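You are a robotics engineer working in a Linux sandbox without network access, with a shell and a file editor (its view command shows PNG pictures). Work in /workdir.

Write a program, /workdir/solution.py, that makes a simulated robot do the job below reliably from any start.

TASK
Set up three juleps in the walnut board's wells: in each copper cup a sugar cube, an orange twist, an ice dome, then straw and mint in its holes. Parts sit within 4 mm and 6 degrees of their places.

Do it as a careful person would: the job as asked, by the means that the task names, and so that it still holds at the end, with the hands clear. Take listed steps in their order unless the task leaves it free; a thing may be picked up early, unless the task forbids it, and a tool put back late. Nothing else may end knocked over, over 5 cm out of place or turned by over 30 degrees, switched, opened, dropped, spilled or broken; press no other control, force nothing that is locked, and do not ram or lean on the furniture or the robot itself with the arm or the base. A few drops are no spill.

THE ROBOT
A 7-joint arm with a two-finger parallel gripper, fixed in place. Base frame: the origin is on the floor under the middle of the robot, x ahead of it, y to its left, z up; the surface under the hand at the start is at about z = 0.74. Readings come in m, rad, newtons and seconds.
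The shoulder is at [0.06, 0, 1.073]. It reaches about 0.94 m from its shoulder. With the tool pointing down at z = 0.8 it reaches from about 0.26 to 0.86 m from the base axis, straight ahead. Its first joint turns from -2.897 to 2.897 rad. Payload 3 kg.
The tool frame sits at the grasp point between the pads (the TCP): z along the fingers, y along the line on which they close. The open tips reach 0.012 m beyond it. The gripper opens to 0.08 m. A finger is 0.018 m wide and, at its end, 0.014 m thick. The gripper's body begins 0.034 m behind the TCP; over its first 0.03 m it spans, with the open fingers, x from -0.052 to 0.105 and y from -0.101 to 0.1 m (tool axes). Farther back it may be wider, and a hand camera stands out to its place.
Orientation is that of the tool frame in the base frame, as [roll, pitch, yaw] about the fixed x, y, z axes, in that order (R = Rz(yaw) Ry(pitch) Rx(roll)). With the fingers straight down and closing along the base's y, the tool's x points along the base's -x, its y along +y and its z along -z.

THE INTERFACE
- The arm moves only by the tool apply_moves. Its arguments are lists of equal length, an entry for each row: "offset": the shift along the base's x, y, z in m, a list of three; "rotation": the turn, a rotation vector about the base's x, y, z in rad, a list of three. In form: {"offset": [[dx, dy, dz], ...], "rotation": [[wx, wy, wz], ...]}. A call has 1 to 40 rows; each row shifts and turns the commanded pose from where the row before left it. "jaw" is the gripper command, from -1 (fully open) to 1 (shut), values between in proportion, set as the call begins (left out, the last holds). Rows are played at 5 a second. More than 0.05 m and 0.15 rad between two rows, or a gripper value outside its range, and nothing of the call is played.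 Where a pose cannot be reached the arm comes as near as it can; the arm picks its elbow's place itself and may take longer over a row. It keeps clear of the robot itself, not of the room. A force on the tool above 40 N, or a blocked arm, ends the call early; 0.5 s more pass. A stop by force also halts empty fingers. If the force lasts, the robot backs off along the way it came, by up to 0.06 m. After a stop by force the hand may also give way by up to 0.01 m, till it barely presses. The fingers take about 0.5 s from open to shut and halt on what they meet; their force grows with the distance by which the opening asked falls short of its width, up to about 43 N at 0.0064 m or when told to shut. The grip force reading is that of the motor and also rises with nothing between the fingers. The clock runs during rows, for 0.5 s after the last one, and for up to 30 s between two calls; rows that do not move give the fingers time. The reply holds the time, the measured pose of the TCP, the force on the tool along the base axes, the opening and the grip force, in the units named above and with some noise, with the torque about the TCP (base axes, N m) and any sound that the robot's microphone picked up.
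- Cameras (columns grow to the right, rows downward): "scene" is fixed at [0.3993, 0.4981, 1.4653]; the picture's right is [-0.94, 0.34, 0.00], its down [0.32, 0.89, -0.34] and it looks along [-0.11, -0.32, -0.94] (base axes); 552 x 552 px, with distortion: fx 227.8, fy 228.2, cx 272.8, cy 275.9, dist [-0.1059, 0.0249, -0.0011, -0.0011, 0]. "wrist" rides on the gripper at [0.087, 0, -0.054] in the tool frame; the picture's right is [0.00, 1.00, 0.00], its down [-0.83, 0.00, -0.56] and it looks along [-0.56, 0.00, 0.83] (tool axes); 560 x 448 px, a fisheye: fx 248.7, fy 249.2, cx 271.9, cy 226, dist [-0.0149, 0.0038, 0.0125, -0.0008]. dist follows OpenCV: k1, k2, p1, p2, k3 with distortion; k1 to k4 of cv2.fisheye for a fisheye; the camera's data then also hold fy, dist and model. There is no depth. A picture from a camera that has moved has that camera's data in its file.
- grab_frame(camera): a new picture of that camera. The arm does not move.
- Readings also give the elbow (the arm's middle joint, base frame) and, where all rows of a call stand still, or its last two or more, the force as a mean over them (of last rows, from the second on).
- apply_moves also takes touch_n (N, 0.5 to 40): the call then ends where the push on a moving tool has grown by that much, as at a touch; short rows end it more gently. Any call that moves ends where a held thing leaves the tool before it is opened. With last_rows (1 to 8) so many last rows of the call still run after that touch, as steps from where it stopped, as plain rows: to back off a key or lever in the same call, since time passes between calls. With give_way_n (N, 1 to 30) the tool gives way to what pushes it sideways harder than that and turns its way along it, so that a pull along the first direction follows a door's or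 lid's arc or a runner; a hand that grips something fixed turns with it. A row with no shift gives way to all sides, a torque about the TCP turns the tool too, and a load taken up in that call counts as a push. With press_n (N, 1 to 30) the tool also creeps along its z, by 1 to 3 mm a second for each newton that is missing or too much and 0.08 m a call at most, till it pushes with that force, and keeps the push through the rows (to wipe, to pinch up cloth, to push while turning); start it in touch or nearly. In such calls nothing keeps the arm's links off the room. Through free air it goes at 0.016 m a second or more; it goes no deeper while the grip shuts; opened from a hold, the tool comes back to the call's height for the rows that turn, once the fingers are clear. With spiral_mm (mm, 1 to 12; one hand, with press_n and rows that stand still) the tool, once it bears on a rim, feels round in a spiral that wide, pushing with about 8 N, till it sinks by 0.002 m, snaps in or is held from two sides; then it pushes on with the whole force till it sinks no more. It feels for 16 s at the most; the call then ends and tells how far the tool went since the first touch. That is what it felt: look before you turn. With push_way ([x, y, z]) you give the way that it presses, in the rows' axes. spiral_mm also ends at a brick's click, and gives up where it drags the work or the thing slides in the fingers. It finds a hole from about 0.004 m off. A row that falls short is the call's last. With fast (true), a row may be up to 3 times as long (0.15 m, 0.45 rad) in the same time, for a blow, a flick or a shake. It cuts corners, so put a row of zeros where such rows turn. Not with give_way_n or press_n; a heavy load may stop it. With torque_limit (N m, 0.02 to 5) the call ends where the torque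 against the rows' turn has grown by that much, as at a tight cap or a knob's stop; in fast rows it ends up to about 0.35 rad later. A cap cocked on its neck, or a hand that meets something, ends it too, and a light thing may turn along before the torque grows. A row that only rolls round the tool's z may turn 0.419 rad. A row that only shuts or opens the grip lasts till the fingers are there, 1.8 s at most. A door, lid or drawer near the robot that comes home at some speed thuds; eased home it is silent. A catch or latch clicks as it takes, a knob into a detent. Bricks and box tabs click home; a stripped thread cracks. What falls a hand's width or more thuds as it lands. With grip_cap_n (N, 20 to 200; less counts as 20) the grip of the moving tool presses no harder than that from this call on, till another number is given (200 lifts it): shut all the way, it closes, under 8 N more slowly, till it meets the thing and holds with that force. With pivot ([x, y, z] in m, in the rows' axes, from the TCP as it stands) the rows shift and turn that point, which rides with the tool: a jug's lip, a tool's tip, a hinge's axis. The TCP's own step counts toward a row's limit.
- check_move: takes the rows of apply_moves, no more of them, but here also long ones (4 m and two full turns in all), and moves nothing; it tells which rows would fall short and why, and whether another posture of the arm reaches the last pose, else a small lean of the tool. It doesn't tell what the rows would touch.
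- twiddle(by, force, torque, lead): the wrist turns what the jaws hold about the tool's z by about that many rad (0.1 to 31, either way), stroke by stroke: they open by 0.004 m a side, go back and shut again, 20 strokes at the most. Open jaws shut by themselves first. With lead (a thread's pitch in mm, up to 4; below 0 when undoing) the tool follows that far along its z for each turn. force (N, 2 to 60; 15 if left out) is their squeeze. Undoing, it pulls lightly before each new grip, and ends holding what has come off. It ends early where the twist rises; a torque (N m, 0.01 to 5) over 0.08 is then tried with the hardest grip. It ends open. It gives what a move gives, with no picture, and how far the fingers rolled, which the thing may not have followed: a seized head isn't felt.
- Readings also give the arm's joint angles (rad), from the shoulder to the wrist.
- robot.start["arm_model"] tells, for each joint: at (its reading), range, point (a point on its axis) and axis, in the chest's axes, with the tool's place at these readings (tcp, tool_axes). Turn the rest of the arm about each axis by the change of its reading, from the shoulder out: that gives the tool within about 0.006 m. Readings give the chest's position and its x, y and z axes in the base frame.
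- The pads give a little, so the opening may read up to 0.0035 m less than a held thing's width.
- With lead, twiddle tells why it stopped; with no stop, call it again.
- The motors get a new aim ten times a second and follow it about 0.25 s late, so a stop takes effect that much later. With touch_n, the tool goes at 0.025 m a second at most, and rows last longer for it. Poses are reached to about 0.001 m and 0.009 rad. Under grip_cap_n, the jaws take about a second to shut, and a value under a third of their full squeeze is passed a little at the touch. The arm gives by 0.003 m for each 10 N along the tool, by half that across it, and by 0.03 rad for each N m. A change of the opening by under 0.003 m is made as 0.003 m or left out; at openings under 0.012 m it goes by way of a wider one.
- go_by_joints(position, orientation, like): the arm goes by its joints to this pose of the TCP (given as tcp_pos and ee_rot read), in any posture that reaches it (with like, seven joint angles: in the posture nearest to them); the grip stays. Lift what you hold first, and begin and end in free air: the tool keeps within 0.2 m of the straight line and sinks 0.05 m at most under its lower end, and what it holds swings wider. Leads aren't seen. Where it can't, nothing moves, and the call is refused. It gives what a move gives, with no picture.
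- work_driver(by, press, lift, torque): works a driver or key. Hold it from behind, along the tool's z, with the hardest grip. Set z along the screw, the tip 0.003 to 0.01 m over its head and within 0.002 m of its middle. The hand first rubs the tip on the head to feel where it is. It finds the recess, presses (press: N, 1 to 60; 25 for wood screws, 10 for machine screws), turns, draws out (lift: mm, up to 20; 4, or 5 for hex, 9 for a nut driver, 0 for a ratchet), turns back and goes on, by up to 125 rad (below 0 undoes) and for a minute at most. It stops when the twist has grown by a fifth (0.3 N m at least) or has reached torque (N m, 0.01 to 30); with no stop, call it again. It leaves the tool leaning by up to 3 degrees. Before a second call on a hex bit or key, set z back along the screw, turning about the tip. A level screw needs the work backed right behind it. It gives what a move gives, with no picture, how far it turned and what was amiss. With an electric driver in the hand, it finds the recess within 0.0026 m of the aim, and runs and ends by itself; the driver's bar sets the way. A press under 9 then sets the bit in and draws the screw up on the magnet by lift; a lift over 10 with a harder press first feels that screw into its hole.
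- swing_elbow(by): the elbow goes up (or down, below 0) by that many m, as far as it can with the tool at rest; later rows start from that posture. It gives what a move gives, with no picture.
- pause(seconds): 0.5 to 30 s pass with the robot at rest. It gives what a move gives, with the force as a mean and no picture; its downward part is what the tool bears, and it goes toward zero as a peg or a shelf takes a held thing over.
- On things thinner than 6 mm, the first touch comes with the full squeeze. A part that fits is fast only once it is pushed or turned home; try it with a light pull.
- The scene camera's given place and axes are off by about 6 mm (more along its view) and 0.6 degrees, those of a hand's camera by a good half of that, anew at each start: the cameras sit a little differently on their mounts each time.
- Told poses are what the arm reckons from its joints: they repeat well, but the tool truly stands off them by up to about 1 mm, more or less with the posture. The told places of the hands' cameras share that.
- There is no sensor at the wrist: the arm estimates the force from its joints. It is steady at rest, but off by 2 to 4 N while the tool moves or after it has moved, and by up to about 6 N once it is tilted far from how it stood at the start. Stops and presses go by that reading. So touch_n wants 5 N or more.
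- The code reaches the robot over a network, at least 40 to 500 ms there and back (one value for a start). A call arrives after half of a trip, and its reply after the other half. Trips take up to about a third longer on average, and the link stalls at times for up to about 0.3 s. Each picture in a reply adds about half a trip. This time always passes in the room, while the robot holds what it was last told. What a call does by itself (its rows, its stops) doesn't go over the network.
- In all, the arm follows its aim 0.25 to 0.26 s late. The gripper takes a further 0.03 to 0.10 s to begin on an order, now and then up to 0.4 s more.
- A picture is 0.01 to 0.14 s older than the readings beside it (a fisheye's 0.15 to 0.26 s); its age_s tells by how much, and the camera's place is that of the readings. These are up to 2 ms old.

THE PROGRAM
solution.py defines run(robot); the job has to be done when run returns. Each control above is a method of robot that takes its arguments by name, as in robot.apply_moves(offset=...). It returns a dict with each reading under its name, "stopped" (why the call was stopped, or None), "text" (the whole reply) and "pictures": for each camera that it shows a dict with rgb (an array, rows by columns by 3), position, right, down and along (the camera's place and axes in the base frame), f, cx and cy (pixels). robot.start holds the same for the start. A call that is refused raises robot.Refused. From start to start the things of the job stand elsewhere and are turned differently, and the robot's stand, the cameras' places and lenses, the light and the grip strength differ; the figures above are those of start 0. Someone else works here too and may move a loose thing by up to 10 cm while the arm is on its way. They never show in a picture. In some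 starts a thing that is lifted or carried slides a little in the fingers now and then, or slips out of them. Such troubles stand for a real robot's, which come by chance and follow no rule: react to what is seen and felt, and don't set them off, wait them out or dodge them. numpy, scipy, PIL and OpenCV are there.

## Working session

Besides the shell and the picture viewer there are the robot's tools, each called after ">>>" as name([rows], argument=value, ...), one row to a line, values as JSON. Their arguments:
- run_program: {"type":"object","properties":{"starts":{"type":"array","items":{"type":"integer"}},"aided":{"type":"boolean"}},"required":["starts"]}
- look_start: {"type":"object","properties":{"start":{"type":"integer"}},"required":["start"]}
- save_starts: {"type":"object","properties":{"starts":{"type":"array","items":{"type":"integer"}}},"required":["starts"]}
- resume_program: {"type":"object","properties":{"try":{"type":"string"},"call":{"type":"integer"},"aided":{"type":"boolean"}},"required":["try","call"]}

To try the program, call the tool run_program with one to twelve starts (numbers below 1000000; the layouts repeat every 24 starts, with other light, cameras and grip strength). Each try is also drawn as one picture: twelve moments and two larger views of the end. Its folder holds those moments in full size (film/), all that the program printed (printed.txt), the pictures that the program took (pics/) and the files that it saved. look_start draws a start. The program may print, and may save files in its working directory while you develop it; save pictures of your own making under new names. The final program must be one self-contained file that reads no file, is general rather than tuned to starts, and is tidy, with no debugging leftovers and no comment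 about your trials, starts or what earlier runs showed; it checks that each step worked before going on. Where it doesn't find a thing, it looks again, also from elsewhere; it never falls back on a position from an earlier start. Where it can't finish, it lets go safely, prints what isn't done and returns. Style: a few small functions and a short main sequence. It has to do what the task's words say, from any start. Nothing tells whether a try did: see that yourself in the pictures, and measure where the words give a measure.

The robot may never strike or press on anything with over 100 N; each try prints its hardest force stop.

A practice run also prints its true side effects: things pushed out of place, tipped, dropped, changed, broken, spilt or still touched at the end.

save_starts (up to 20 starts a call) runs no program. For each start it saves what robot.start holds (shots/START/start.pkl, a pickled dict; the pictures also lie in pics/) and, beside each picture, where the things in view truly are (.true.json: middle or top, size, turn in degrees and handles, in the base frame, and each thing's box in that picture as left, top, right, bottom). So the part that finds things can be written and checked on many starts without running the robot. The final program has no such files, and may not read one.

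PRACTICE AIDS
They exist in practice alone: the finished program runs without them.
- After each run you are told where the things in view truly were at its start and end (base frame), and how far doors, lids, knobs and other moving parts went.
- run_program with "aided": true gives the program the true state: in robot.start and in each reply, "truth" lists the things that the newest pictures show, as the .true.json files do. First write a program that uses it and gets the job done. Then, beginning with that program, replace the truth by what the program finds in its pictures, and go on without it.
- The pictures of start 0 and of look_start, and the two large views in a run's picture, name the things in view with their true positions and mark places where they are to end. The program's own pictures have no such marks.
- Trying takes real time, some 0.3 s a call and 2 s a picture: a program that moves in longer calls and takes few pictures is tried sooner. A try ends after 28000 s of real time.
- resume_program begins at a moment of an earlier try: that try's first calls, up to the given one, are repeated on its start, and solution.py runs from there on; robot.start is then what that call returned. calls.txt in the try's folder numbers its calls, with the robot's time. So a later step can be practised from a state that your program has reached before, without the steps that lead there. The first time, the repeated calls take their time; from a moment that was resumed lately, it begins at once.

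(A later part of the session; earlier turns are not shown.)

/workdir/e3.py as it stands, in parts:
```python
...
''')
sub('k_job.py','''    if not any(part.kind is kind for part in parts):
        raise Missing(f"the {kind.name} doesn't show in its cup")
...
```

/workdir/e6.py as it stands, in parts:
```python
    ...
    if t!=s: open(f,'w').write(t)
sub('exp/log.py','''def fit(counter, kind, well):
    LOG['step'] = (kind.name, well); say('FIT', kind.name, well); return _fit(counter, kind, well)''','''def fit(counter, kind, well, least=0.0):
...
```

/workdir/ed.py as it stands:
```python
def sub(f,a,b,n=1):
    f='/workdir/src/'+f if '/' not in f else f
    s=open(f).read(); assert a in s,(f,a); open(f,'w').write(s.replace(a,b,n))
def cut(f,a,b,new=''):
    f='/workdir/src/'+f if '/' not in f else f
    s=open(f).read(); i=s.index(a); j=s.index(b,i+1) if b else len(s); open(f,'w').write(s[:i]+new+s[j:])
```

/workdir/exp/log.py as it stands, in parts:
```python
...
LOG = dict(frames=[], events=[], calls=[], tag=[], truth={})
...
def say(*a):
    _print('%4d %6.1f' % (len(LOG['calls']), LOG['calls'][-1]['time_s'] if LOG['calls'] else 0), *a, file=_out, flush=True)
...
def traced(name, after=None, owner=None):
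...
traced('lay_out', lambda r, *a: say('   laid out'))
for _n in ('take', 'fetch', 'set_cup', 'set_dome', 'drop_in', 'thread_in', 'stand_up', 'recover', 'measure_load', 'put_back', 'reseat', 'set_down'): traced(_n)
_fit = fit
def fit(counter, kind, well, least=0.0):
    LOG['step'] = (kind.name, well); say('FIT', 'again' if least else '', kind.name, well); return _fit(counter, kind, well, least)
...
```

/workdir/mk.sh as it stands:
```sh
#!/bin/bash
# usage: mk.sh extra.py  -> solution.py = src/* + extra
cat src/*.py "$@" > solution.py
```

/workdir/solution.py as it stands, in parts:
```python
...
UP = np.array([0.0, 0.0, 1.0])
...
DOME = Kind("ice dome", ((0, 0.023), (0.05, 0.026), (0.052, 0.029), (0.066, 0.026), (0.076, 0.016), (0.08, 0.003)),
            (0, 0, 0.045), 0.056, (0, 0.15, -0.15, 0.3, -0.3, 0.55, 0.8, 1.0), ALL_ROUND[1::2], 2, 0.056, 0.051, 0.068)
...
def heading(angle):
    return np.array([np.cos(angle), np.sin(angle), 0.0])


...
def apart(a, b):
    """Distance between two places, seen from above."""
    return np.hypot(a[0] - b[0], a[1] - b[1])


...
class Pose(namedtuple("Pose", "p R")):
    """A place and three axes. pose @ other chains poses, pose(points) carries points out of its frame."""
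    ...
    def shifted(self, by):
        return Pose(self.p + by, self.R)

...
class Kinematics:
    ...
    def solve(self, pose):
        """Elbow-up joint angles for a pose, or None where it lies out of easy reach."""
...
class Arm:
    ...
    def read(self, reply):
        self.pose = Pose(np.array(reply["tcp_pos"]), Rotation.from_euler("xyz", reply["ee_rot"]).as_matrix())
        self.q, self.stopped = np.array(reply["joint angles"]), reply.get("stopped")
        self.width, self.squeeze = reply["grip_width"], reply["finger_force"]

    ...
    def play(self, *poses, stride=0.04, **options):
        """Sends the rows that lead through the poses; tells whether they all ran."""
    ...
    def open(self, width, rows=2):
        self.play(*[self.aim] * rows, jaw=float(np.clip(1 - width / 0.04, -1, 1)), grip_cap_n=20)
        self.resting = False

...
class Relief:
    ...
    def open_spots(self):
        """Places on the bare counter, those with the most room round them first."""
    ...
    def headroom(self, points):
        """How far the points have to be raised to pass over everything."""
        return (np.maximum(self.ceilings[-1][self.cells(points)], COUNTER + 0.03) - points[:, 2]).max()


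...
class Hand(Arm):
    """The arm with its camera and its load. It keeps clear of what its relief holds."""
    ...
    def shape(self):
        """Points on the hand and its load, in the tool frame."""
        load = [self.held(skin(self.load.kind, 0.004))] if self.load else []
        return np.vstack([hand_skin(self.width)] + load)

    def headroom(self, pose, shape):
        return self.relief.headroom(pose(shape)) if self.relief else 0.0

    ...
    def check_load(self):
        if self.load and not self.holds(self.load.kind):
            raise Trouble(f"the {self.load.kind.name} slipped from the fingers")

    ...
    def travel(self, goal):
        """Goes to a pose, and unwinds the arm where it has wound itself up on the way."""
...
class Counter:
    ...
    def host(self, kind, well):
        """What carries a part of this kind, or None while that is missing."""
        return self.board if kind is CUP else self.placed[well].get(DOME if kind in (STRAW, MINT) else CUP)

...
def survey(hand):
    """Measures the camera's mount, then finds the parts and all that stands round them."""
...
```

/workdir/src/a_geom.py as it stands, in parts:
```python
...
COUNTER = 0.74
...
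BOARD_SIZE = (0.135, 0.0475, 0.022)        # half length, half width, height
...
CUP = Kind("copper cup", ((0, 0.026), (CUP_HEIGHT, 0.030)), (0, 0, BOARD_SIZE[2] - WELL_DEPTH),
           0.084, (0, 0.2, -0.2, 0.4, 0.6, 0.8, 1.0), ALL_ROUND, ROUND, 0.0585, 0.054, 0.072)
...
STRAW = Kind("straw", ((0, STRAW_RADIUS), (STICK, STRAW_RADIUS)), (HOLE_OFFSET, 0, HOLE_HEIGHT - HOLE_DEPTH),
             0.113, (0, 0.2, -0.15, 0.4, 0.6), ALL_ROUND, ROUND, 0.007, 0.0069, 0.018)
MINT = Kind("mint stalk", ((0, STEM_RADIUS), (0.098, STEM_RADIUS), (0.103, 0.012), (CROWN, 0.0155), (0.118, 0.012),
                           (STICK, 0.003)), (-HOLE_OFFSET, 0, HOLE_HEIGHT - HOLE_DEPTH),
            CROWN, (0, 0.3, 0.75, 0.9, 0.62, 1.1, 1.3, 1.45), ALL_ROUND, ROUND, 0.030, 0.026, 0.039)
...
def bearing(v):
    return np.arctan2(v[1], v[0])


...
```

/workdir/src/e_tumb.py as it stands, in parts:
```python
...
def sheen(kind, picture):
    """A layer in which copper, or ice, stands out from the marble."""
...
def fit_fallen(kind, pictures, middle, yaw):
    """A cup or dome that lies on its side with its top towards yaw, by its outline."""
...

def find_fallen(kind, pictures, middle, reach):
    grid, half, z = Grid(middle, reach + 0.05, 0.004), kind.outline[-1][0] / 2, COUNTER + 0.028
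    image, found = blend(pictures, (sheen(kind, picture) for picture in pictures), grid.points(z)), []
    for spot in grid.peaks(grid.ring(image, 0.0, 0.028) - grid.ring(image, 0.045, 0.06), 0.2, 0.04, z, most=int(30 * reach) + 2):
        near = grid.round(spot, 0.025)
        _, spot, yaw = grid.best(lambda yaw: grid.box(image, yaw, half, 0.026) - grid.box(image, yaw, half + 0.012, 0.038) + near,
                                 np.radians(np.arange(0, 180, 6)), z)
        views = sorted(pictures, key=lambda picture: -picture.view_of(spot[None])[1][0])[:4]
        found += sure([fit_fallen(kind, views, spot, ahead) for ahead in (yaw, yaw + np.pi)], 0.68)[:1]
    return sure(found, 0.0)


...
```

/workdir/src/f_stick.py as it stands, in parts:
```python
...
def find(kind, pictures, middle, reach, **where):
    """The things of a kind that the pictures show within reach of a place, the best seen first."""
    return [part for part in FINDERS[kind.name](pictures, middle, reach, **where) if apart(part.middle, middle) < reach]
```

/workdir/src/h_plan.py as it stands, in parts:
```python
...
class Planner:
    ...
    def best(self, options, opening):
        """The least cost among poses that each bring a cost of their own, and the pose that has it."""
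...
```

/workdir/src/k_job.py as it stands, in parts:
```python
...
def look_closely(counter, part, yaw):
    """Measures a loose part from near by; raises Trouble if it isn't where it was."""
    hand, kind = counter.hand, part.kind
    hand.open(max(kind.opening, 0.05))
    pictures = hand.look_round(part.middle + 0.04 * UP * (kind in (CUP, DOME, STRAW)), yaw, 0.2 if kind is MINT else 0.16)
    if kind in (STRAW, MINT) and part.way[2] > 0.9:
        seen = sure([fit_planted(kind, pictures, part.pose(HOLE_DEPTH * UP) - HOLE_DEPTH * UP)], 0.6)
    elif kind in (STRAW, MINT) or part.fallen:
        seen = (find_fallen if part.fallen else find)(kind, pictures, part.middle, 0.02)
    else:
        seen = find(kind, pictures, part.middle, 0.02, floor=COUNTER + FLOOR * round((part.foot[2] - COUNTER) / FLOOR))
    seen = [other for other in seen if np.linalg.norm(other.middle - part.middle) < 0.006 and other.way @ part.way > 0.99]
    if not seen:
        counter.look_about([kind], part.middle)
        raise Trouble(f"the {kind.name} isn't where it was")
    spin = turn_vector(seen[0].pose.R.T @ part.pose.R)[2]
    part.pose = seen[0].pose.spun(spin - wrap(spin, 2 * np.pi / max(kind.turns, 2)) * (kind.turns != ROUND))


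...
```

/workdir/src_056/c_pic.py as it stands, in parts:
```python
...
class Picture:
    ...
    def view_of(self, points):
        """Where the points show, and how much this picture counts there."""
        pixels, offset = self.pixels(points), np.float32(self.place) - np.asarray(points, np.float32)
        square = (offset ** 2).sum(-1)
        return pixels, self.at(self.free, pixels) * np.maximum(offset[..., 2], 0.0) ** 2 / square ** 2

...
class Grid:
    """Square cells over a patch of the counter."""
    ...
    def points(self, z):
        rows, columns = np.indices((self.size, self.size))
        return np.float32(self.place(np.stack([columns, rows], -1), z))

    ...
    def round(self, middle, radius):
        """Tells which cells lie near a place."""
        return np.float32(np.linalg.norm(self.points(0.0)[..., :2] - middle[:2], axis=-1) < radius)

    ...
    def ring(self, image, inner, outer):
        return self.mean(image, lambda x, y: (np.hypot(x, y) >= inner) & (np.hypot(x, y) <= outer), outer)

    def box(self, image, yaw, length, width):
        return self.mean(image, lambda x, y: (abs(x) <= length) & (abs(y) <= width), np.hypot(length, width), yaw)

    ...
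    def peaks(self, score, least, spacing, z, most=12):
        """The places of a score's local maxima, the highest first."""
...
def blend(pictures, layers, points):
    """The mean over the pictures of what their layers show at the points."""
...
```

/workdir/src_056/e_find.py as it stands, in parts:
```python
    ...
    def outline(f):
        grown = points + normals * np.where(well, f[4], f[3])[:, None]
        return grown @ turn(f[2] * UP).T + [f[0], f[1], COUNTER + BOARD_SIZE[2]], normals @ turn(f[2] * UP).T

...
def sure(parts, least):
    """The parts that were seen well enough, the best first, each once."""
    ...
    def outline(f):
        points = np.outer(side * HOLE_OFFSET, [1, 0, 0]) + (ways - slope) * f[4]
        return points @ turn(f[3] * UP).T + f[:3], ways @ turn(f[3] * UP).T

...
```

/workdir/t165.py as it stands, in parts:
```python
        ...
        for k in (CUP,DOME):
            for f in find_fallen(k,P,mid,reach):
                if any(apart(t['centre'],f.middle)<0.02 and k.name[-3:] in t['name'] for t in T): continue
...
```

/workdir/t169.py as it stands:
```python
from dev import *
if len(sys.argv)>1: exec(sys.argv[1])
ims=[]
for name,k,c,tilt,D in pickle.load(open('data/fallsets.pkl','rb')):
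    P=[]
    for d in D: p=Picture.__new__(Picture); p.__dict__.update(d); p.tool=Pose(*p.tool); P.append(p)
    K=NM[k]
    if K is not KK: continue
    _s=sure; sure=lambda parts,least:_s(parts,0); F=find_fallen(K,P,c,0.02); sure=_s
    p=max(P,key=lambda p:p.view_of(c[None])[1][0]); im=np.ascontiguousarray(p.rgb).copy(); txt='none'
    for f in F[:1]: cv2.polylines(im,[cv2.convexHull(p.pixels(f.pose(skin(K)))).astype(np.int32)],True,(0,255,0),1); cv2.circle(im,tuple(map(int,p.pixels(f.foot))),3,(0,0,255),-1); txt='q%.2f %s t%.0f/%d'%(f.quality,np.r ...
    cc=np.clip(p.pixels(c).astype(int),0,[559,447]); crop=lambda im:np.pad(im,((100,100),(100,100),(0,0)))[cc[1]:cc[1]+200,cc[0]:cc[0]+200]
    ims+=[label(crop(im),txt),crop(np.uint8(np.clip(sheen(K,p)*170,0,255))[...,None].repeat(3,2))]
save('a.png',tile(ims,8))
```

View /workdir/v/b.png

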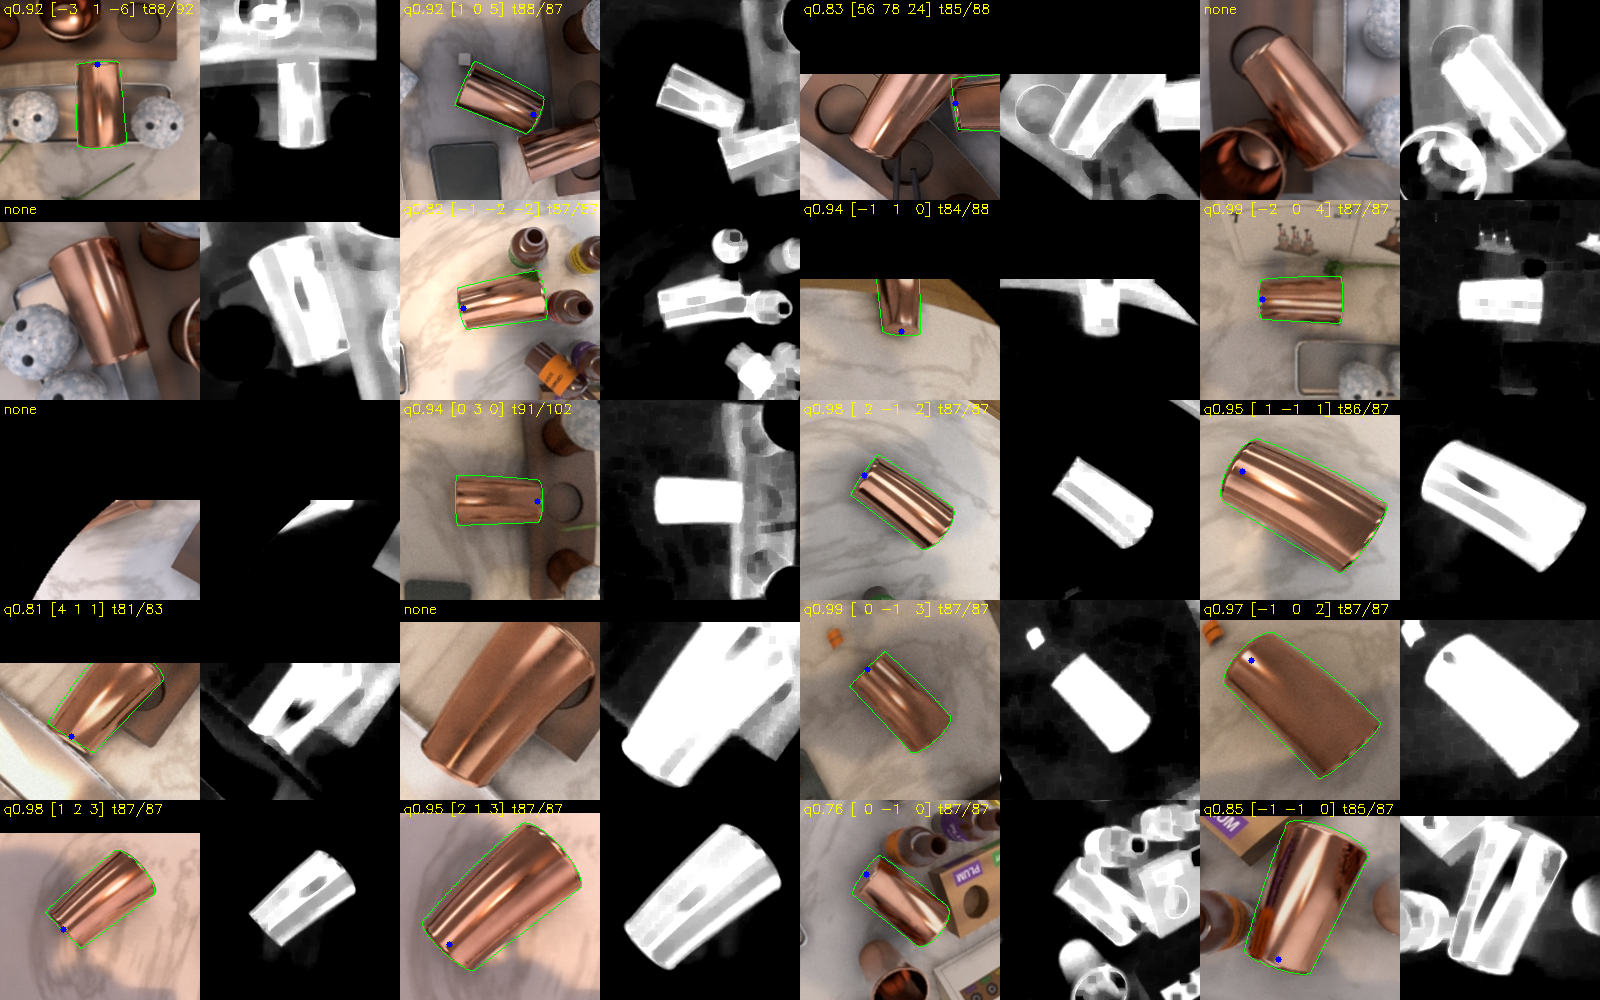

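View /workdir/v/a.png

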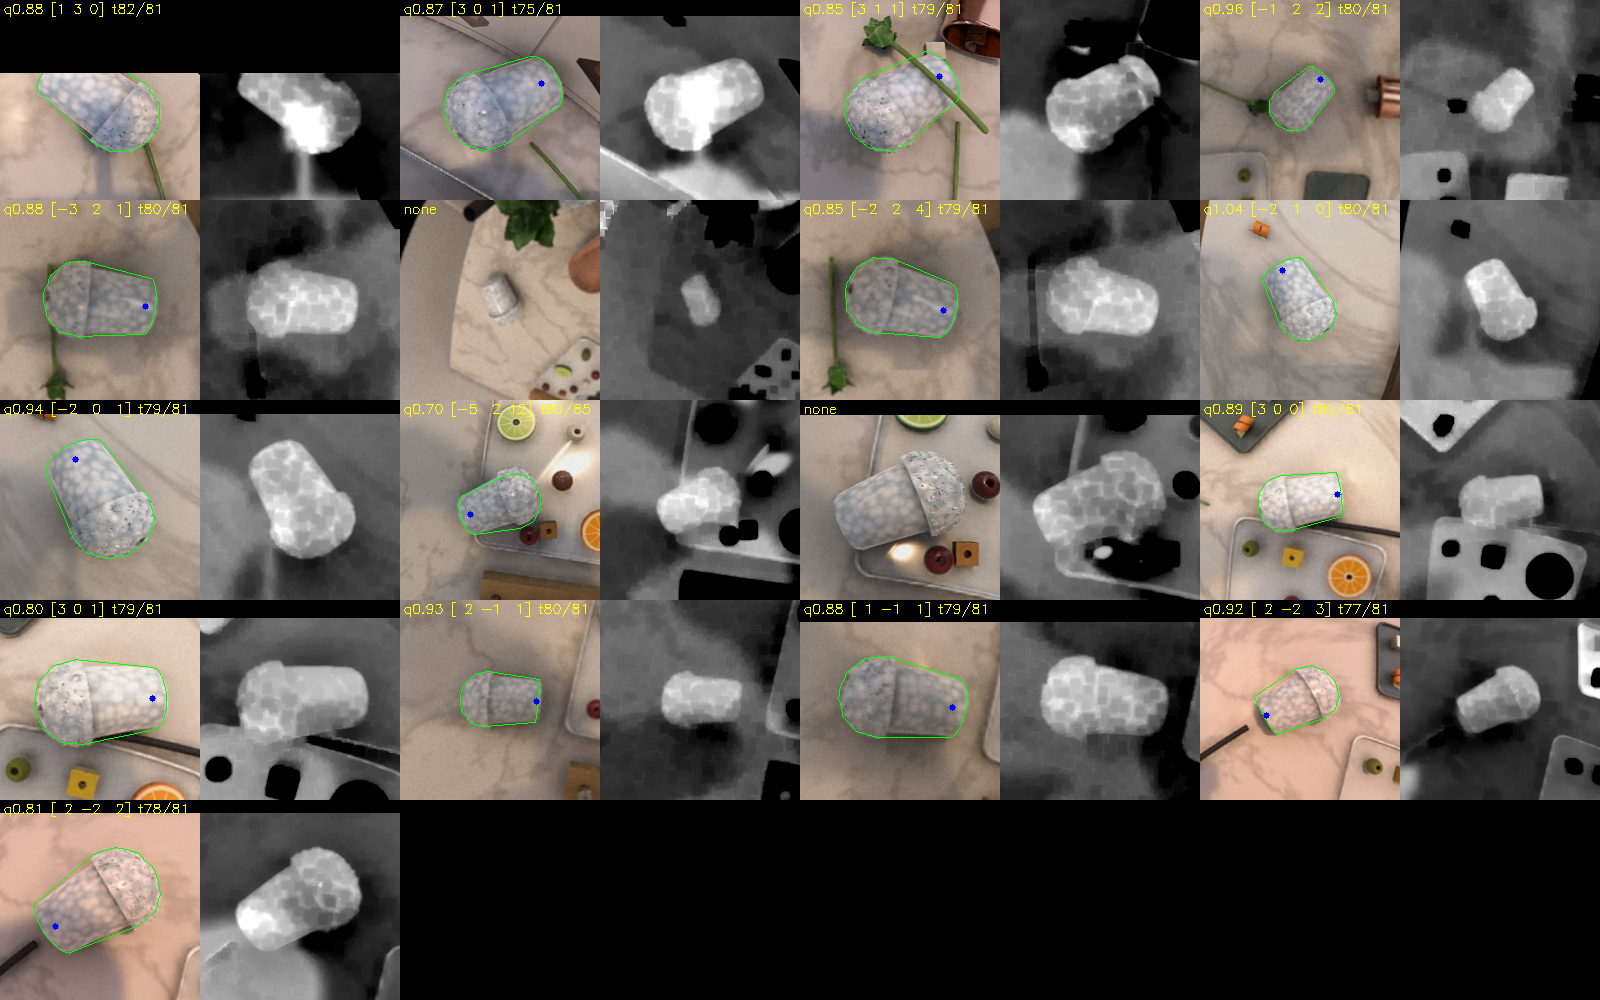

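```bash
cd /workdir && python3 - <<'E'
from ed import *
cut('e_tumb.py','def find_fallen(',None,'''def find_fallen(kind, pictures, middle, reach, floor):
    grid, half, z = Grid(middle, reach + 0.05, 0.004), kind.outline[-1][0] / 2, floor + 0.028
    image, found = blend(pictures, (sheen(kind, picture) for picture in pictures), grid.points(z)), []
    for spot in grid.peaks(grid.ring(image, 0.0, 0.028) - grid.ring(image, 0.045, 0.06), 0.2, 0.04, z, most=int(30 * reach) + 2):
        near = grid.round(spot, 0.025)
        _, spot, yaw = grid.best(lambda yaw: grid.box(image, yaw, half, 0.026) - grid.box(image, yaw, half + 0.012, 0.038) + near,
                                 np.radians(np.arange(0, 180, 6)), z)
        views = sorted(pictures, key=lambda picture: -picture.view_of(spot[None])[1][0])[:4]
        found += [fit_fallen(kind, views, spot, ahead) for ahead in (yaw, yaw + np.pi)]
    return found


def find_dropped(kind, pictures, middle, reach):
    """Cups or domes that stand on top of something, and then those that lie on their sides."""
    finder, floors = find_cups if kind is CUP else find_domes, COUNTER + np.array([0.0, BOARD_SIZE[2], 0.012, 0.034])
    return (sure([part for floor in floors for part in finder(pictures, middle, reach, floor)], 0.8)
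            + sure([part for floor in floors[:2] for part in find_fallen(kind, pictures, middle, reach, floor)], 0.75))
''')
sub('k_job.py','''    elif kind in (STRAW, MINT) or part.fallen:
        seen = (find_fallen if part.fallen else find)(kind, pictures, part.middle, 0.02)
''','''    elif kind in (STRAW, MINT):
        seen = find(kind, pictures, part.middle, 0.02)
    elif part.fallen:
        seen = sure([fit_fallen(kind, pictures, part.middle, bearing(part.way))], 0.7)
''')
E
sed -i 's/_s=sure; sure=lambda parts,least:_s(parts,0); F=find_fallen(K,P,c,0.02); sure=_s/F=[f for f in find_dropped(K,P,c,0.02) if f.fallen]/' t169.py; python3 t169.py "KK=CUP"; sed -i 's/for f in find_fallen(k,P,mid,reach):/for f in [f for f in find_dropped(k,P,mid,reach) if f.fallen]:/; /exec(open/d' t165.py; cp v/a.png v/b.png; timeout 500 python3 t165.py
```

```text
(no output)
```

View /workdir/v/b.png

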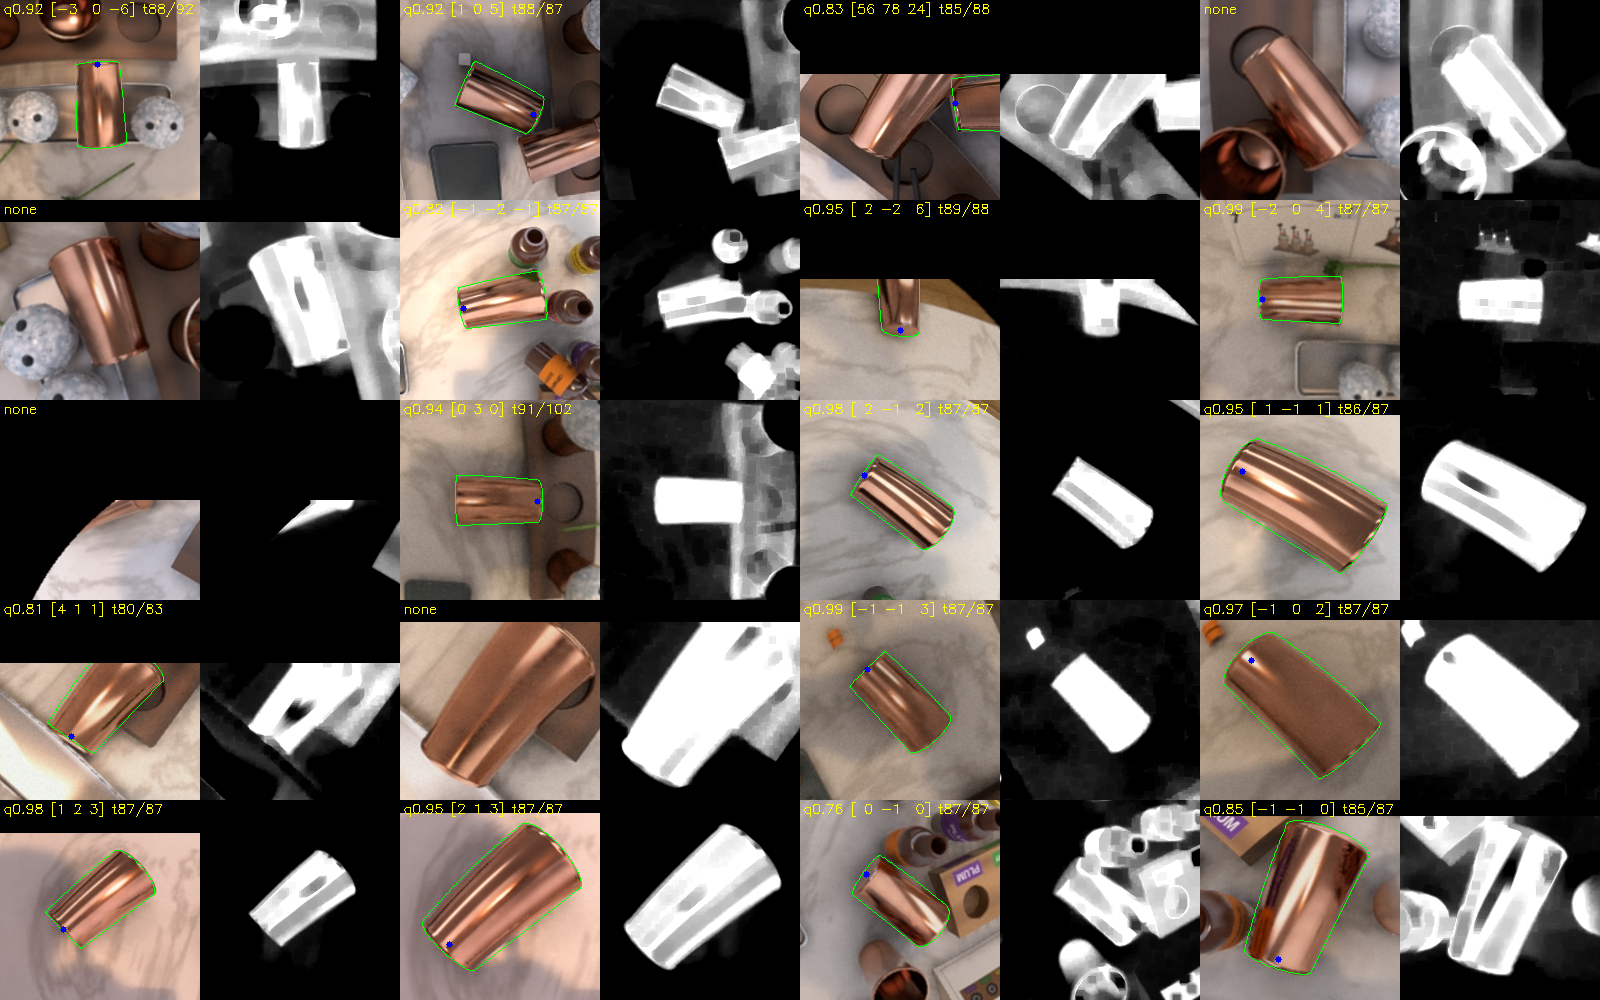

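View /workdir/v/a.png

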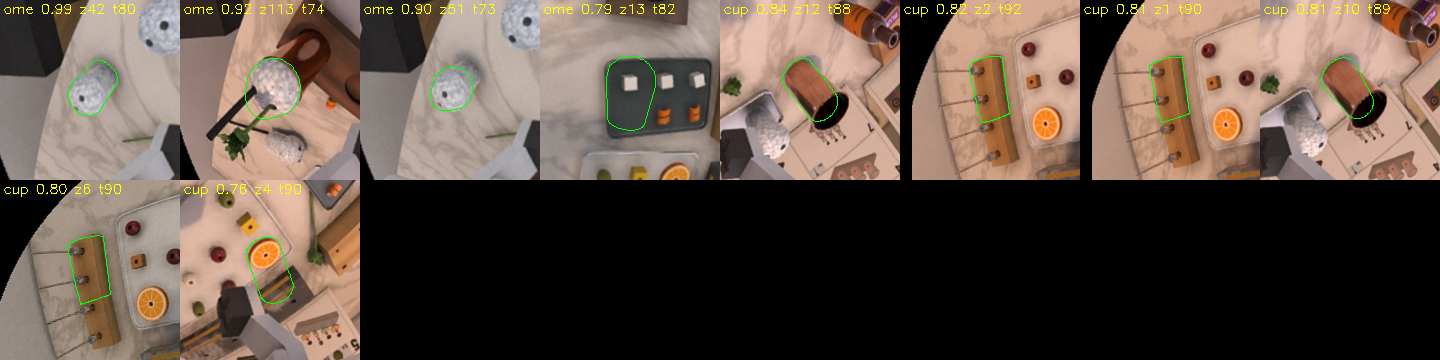

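```bash
cd /workdir && python3 - <<'E'
from ed import *
sub('e_tumb.py','''for ahead in (yaw, yaw + np.pi)]
    return found
''','''for ahead in (yaw, yaw + np.pi)]
    return [part for part in found if 0.02 < part.middle[2] - COUNTER < 0.06]
''')
sub('exp/log.py',"'reseat', 'set_down')","'reseat', 'set_down', 'set_upright')")
open('exp/log.py','a').write('''traced('search', lambda r, c, kinds, *a: len(kinds) > 1 or say('   searched', [(p.middle * 1e3, round(p.way[2], 2), round(p.quality, 2)) for p in c.loose if p.kind in kinds]), Counter)
''')
E
cat > exp/m1.py <<'E'

DROP = {}
_deliver = deliver
def deliver(counter, part, seat):
    hand, kind = counter.hand, part.kind
    if DROP.pop(kind.name, None):
        rng = np.random.default_rng(len(LOG['calls']))
        spots = [s for s in hand.relief.open_spots()[:20] if hand.joints.solve(Pose(s + 0.25 * UP, hand.aim.R)) is not None]
        spot = min(spots, key=lambda s: apart(s, counter.board.foot))
        pose = Pose(spot + UP * (0.08 if kind is CUP else 0.11) - hand.aim.R @ hand.held.p, hand.aim.R)
        pose = pose.shifted(UP * max(hand.headroom(pose, hand.shape()), 0))
        hand.travel(pose); d = heading(rng.uniform(0, 6.28))
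        hand.play(pose.shifted(-0.02 * d + 0.005 * UP)); say('DROP', kind.name, spot * 1e3)
        hand.play(pose.shifted(0.02 * d + 0.005 * UP), jaw=-1.0, stride=0.025)
        hand.check_load()
    return _deliver(counter, part, seat)
def _run(robot):
    hand = Hand(robot); counter = survey(hand)
    for kind, well, drop in ((CUP, 2, 1), (CUP, 1, 1), (DOME, 2, 1), (DOME, 1, 1)):
        DROP[kind.name] = drop
        if counter.host(kind, well): say('RESULT', fit(counter, kind, well))
E
./mk.sh exp/log.py exp/m1.py && python3 -c "exec(open('solution.py').read())" && rm -f log.txt
```

```text
(no output)
```

>>> run_program(starts=[108,112,75,119,21,142], aided=true)

```text
start 108: the program ran to its end; ended at 611 s after 436 calls; force stops 0; side effects: none; picture: runs/057_start108/film.png
truly, at the start (base frame, m): walnut serving board middle [0.369, 0.46, 0.751], turned -48.0 degrees; copper julep cup middle [0.191, 0.61, 0.787], turned -102.0 degrees; white sugar cube middle [0.509, 0.341, 0.751], turned -45.0 degrees; orange twist middle [0.541, 0.309, 0.751], turned -51.0 degrees; crushed ice dome middle [0.404, 0.636, 0.784], turned -51.0 degrees; black paper straw middle [0.657, 0.493, 0.808], turned -48.0 degrees; mint stalk middle [0.461, 0.72, 0.749], turned 40.0 degrees; copper julep cup middle [0.271, 0.686, 0.787], turned 142.0 degrees; white sugar cube middle [0.542, 0.375, 0.751], turned -38.0 degrees; orange twist middle [0.574, 0.342, 0.751], turned -45.0 degrees; crushed ice dome middle [0.46, 0.568, 0.784], turned -51.0 degrees; black paper straw middle [0.69, 0.456, 0.808], turned -48.0 degrees; mint stalk middle [0.379, 0.28, 0.749], turned -123.0 degrees; copper julep cup middle [0.346, 0.784, 0.787], turned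 22.0 degrees; white sugar cube middle [0.575, 0.408, 0.751], turned -31.0 degrees; orange twist middle [0.607, 0.375, 0.751], turned -39.0 degrees
truly, at the end (base frame, m): walnut serving board middle [0.368, 0.46, 0.751], turned -48.0 degrees; copper julep cup middle [0.368, 0.461, 0.799], turned 88.0 degrees; white sugar cube middle [0.509, 0.341, 0.751], turned -45.0 degrees; orange twist middle [0.541, 0.309, 0.751], turned -51.0 degrees; crushed ice dome middle [0.427, 0.393, 0.837], turned -45.0 degrees; black paper straw middle [0.657, 0.493, 0.808], turned -48.0 degrees; mint stalk middle [0.461, 0.72, 0.749], turned 40.0 degrees; copper julep cup middle [0.426, 0.395, 0.799], turned 34.0 degrees; white sugar cube middle [0.542, 0.375, 0.751], turned -38.0 degrees; orange twist middle [0.574, 0.342, 0.751], turned -45.0 degrees; crushed ice dome middle [0.368, 0.461, 0.837], turned -48.0 degrees; black paper straw middle [0.69, 0.456, 0.808], turned -48.0 degrees; mint stalk middle [0.292, 0.25, 0.749], turned 142.0 degrees; copper julep cup middle [0.233, 0.713, 0.767], turned -156.0 degrees; white sugar cube middle [0.575, 0.408, 0.751], turned -31.0 degrees; orange twist middle [0.607, 0.375, 0.751], turned -39.0 degrees

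start 112: the program ran to its end; ended at 746 s after 539 calls; force stops 0; side effects: jl cup1 on the floor; picture: runs/057_start112/film.png
truly, at the start (base frame, m): walnut serving board middle [0.459, 0.295, 0.751], turned 13.0 degrees; copper julep cup middle [0.539, 0.426, 0.787], turned 93.0 degrees; white sugar cube middle [0.428, 0.16, 0.751], turned -123.0 degrees; orange twist middle [0.404, 0.121, 0.751], turned -129.0 degrees; crushed ice dome middle [0.68, 0.373, 0.784], turned -90.0 degrees; black paper straw middle [0.766, 0.111, 0.808], turned -88.0 degrees; mint stalk middle [0.397, -0.01, 0.749], turned -106.0 degrees; copper julep cup middle [0.417, 0.438, 0.787], turned 51.0 degrees; white sugar cube middle [0.468, 0.134, 0.751], turned -116.0 degrees; orange twist middle [0.443, 0.096, 0.751], turned -123.0 degrees; crushed ice dome middle [0.68, 0.285, 0.784], turned -90.0 degrees; black paper straw middle [0.768, 0.061, 0.808], turned -88.0 degrees; mint stalk middle [0.788, 0.221, 0.763], turned -3.0 degrees; copper julep cup middle [0.665, 0.492, 0.787], turned -36.0 degrees; white sugar cube middle [0.508, 0.109, 0.751], turned -109.0 degrees; orange twist middle [0.483, 0.07, 0.751], turned -117.0 degrees
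truly, at the end (base frame, m): walnut serving board middle [0.459, 0.295, 0.751], turned 13.0 degrees; copper julep cup middle [0.373, 0.276, 0.799], turned -74.0 degrees; white sugar cube middle [0.428, 0.16, 0.751], turned -123.0 degrees; orange twist middle [0.404, 0.121, 0.751], turned -129.0 degrees; crushed ice dome middle [0.68, 0.373, 0.784], turned -90.0 degrees; black paper straw middle [0.766, 0.111, 0.808], turned -88.0 degrees; mint stalk middle [0.397, -0.01, 0.749], turned -106.0 degrees; white sugar cube middle [0.468, 0.134, 0.751], turned -116.0 degrees; orange twist middle [0.443, 0.096, 0.751], turned -123.0 degrees; crushed ice dome middle [0.46, 0.295, 0.837], turned -167.0 degrees; black paper straw middle [0.768, 0.061, 0.808], turned -88.0 degrees; mint stalk middle [0.788, 0.221, 0.763], turned -2.0 degrees; copper julep cup middle [0.46, 0.295, 0.799], turned 157.0 degrees; white sugar cube middle [0.508, 0.109, 0.751], turned -109.0 degrees; orange twist middle [0.483, 0.07, 0.751], turned -117.0 degrees; crushed ice dome middle [0.372, 0.276, 0.837], turned -167.0 degrees

start 75: the program ran to its end; ended at 717 s after 485 calls; force stops 0; side effects: none; picture: runs/057_start75/film.png
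truly, at the start (base frame, m): walnut serving board middle [0.522, 0.43, 0.751], turned -46.0 degrees; copper julep cup middle [0.37, 0.58, 0.787], turned 157.0 degrees; white sugar cube middle [0.646, 0.272, 0.751], turned -49.0 degrees; orange twist middle [0.677, 0.237, 0.751], turned -55.0 degrees; crushed ice dome middle [0.53, 0.579, 0.784], turned -43.0 degrees; black paper straw middle [0.812, 0.428, 0.808], turned -51.0 degrees; mint stalk middle [0.684, 0.58, 0.749], turned -104.0 degrees; copper julep cup middle [0.382, 0.378, 0.787], turned -136.0 degrees; white sugar cube middle [0.682, 0.303, 0.751], turned -42.0 degrees; orange twist middle [0.712, 0.268, 0.751], turned -49.0 degrees; crushed ice dome middle [0.594, 0.519, 0.784], turned -43.0 degrees; black paper straw middle [0.844, 0.389, 0.808], turned -51.0 degrees; mint stalk middle [0.487, 0.282, 0.749], turned 0.0 degrees; copper julep cup middle [0.474, 0.717, 0.787], turned -16.0 degrees; white sugar cube middle [0.717, 0.334, 0.751], turned -35.0 degrees; orange twist middle [0.748, 0.299, 0.751], turned -43.0 degrees
truly, at the end (base frame, m): walnut serving board middle [0.522, 0.43, 0.751], turned -46.0 degrees; copper julep cup middle [0.583, 0.368, 0.799], turned 6.0 degrees; white sugar cube middle [0.646, 0.272, 0.751], turned -49.0 degrees; orange twist middle [0.677, 0.237, 0.751], turned -55.0 degrees; crushed ice dome middle [0.582, 0.244, 0.767], turned -59.0 degrees; black paper straw middle [0.812, 0.428, 0.808], turned -51.0 degrees; mint stalk middle [0.684, 0.58, 0.749], turned -104.0 degrees; copper julep cup middle [0.308, 0.187, 0.767], turned -27.0 degrees; white sugar cube middle [0.682, 0.303, 0.751], turned -42.0 degrees; orange twist middle [0.712, 0.268, 0.751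], turned -49.0 degrees; crushed ice dome middle [0.522, 0.43, 0.837], turned -45.0 degrees; black paper straw middle [0.844, 0.389, 0.808], turned -51.0 degrees; mint stalk middle [0.36, 0.367, 0.749], turned -76.0 degrees; copper julep cup middle [0.522, 0.431, 0.799], turned -92.0 degrees; white sugar cube middle [0.717, 0.334, 0.751], turned -35.0 degrees; orange twist middle [0.748, 0.299, 0.751], turned -43.0 degrees

start 119: the program ran to its end; ended at 992 s after 634 calls; force stops 0; side effects: none; picture: runs/057_start119/film.png
truly, at the start (base frame, m): walnut serving board middle [0.429, 0.045, 0.751], turned -178.0 degrees; copper julep cup middle [0.458, 0.179, 0.787], turned -110.0 degrees; white sugar cube middle [0.557, -0.11, 0.751], turned -97.0 degrees; orange twist middle [0.551, -0.156, 0.751], turned -103.0 degrees; crushed ice dome middle [0.682, 0.176, 0.784], turned -93.0 degrees; black paper straw middle [0.765, -0.117, 0.808], turned -89.0 degrees; mint stalk middle [0.786, 0.133, 0.749], turned -153.0 degrees; copper julep cup middle [0.567, 0.297, 0.787], turned -145.0 degrees; white sugar cube middle [0.603, -0.116, 0.751], turned -90.0 degrees; orange twist middle [0.598, -0.161, 0.751], turned -97.0 degrees; crushed ice dome middle [0.678, 0.088, 0.784], turned -93.0 degrees; black paper straw middle [0.765, -0.167, 0.808], turned -89.0 degrees; mint stalk middle [0.503, -0.1, 0.758], turned -103.0 degrees; copper julep cup middle [0.743, 0.298, 0.787], turned -98.0 degrees; white sugar cube middle [0.65, -0.122, 0.751], turned -83.0 degrees; orange twist middle [0.644, -0.167, 0.751], turned -91.0 degrees
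truly, at the end (base frame, m): walnut serving board middle [0.428, 0.045, 0.751], turned -178.0 degrees; copper julep cup middle [0.359, 0.153, 0.787], turned -61.0 degrees; orange twist middle [0.551, -0.156, 0.751], turned -103.0 degrees; crushed ice dome middle [0.428, 0.045, 0.837], turned 1.0 degrees; black paper straw middle [0.765, -0.117, 0.808], turned -89.0 degrees; mint stalk middle [0.786, 0.133, 0.749], turned -153.0 degrees; copper julep cup middle [0.342, 0.043, 0.799], turned -39.0 degrees; white sugar cube middle [0.603, -0.116, 0.751], turned -90.0 degrees; orange twist middle [0.598, -0.161, 0.751], turned -97.0 degrees; crushed ice dome middle [0.341, 0.043, 0.837], turned -179.0 degrees; black paper straw middle [0.765, -0.167, 0.808], turned -89.0 degrees; mint stalk middle [0.503, -0.1, 0.758], turned -103.0 degrees; copper julep cup middle [0.429, 0.044, 0.799], turned -29.0 degrees; white sugar cube middle [0.65, -0.122, 0.751], turned -83.0 degrees; orange twist middle [0.644, -0.167, 0.751], turned -91.0 degrees; crushed ice dome middle [0.762, 0.082, 0.78], turned -150.0 degrees

start 21: the program ran to its end; ended at 748 s after 502 calls; force stops 0; side effects: jl mint2 on the floor; picture: runs/057_start21/film.png
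truly, at the start (base frame, m): walnut serving board middle [0.242, 0.483, 0.751], turned -136.0 degrees; copper julep cup middle [0.075, 0.714, 0.787], turned -167.0 degrees; white sugar cube middle [0.382, 0.447, 0.751], turned -38.0 degrees; orange twist middle [0.419, 0.419, 0.751], turned -44.0 degrees; crushed ice dome middle [0.296, 0.766, 0.784], turned -52.0 degrees; black paper straw middle [0.523, 0.614, 0.808], turned -45.0 degrees; mint stalk middle [0.569, 0.483, 0.749], turned 124.0 degrees; copper julep cup middle [0.144, 0.612, 0.787], turned -55.0 degrees; white sugar cube middle [0.411, 0.484, 0.751], turned -31.0 degrees; orange twist middle [0.447, 0.456, 0.751], turned -38.0 degrees; crushed ice dome middle [0.35, 0.697, 0.784], turned -52.0 degrees; black paper straw middle [0.558, 0.579, 0.808], turned -45.0 degrees; mint stalk middle [0.255, 0.667, 0.749], turned -152.0 degrees; copper julep cup middle [0.226, 0.823, 0.787], turned 46.0 degrees; white sugar cube middle [0.44, 0.521, 0.751], turned -24.0 degrees; orange twist middle [0.476, 0.493, 0.751], turned -32.0 degrees
truly, at the end (base frame, m): walnut serving board middle [0.242, 0.483, 0.751], turned -137.0 degrees; copper julep cup middle [0.243, 0.483, 0.799], turned 119.0 degrees; white sugar cube middle [0.382, 0.447, 0.751], turned -38.0 degrees; orange twist middle [0.419, 0.419, 0.751], turned -44.0 degrees; crushed ice dome middle [0.242, 0.483, 0.837], turned -136.0 degrees; black paper straw middle [0.523, 0.614, 0.808], turned -45.0 degrees; mint stalk middle [0.569, 0.483, 0.749], turned 124.0 degrees; copper julep cup middle [0.178, 0.423, 0.799], turned 164.0 degrees; white sugar cube middle [0.411, 0.484, 0.751], turned -31.0 degrees; orange twist middle [0.447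, 0.456, 0.751], turned -38.0 degrees; crushed ice dome middle [0.262, 0.356, 0.767], turned -42.0 degrees; black paper straw middle [0.558, 0.579, 0.808], turned -45.0 degrees; mint stalk middle [0.255, 0.667, 0.749], turned -152.0 degrees; copper julep cup middle [0.226, 0.823, 0.787], turned 46.0 degrees; white sugar cube middle [0.44, 0.521, 0.751], turned -24.0 degrees; orange twist middle [0.476, 0.493, 0.751], turned -32.0 degrees

start 142: the program ran to its end; ended at 689 s after 476 calls; force stops 0; side effects: none; picture: runs/057_start142/film.png
truly, at the start (base frame, m): walnut serving board middle [0.443, 0.13, 0.751], turned -10.0 degrees; copper julep cup middle [0.441, 0.283, 0.787], turned 163.0 degrees; white sugar cube middle [0.577, -0.135, 0.751], turned -92.0 degrees; orange twist middle [0.576, -0.181, 0.751], turned -98.0 degrees; crushed ice dome middle [0.679, 0.188, 0.784], turned -89.0 degrees; black paper straw middle [0.793, -0.059, 0.808], turned -92.0 degrees; mint stalk middle [0.504, -0.022, 0.749], turned -16.0 degrees; copper julep cup middle [0.621, 0.284, 0.787], turned 36.0 degrees; white sugar cube middle [0.624, -0.136, 0.751], turned -85.0 degrees; orange twist middle [0.623, -0.182, 0.751], turned -92.0 degrees; crushed ice dome middle [0.679, 0.1, 0.784], turned -89.0 degrees; black paper straw middle [0.792, -0.109, 0.808], turned -92.0 degrees; mint stalk middle [0.762, 0.078, 0.749], turned 29.0 degrees; copper julep cup middle [0.739, 0.335, 0.787], turned -169.0 degrees; white sugar cube middle [0.671, -0.137, 0.751], turned -78.0 degrees; orange twist middle [0.67, -0.183, 0.751], turned -86.0 degrees
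truly, at the end (base frame, m): walnut serving board middle [0.443, 0.13, 0.751], turned -10.0 degrees; copper julep cup middle [0.529, 0.117, 0.799], turned 154.0 degrees; white sugar cube middle [0.577, -0.135, 0.751], turned -92.0 degrees; orange twist middle [0.576, -0.181, 0.751], turned -98.0 degrees; crushed ice dome middle [0.443, 0.129, 0.837], turned -10.0 degrees; black paper straw middle [0.793, -0.059, 0.808], turned -92.0 degrees; mint stalk middle [0.504, -0.022, 0.749], turned -16.0 degrees; copper julep cup middle [0.645, 0.275, 0.767], turned 170.0 degrees; white sugar cube middle [0.624, -0.136, 0.751], turned -85.0 degrees; orange twist middle [0.623, -0.182, 0.751], turned -92.0 degrees; crushed ice dome middle [0.529, 0.117, 0.837], turned -10.0 degrees; black paper straw middle [0.792, -0.109, 0.808], turned -92.0 degrees; mint stalk middle [0.762, 0.078, 0.749], turned 29.0 degrees; copper julep cup middle [0.442, 0.13, 0.799], turned -175.0 degrees; white sugar cube middle [0.671, -0.137, 0.751], turned -78.0 degrees; orange twist middle [0.67, -0.183, 0.751], turned -86.0 degrees
```

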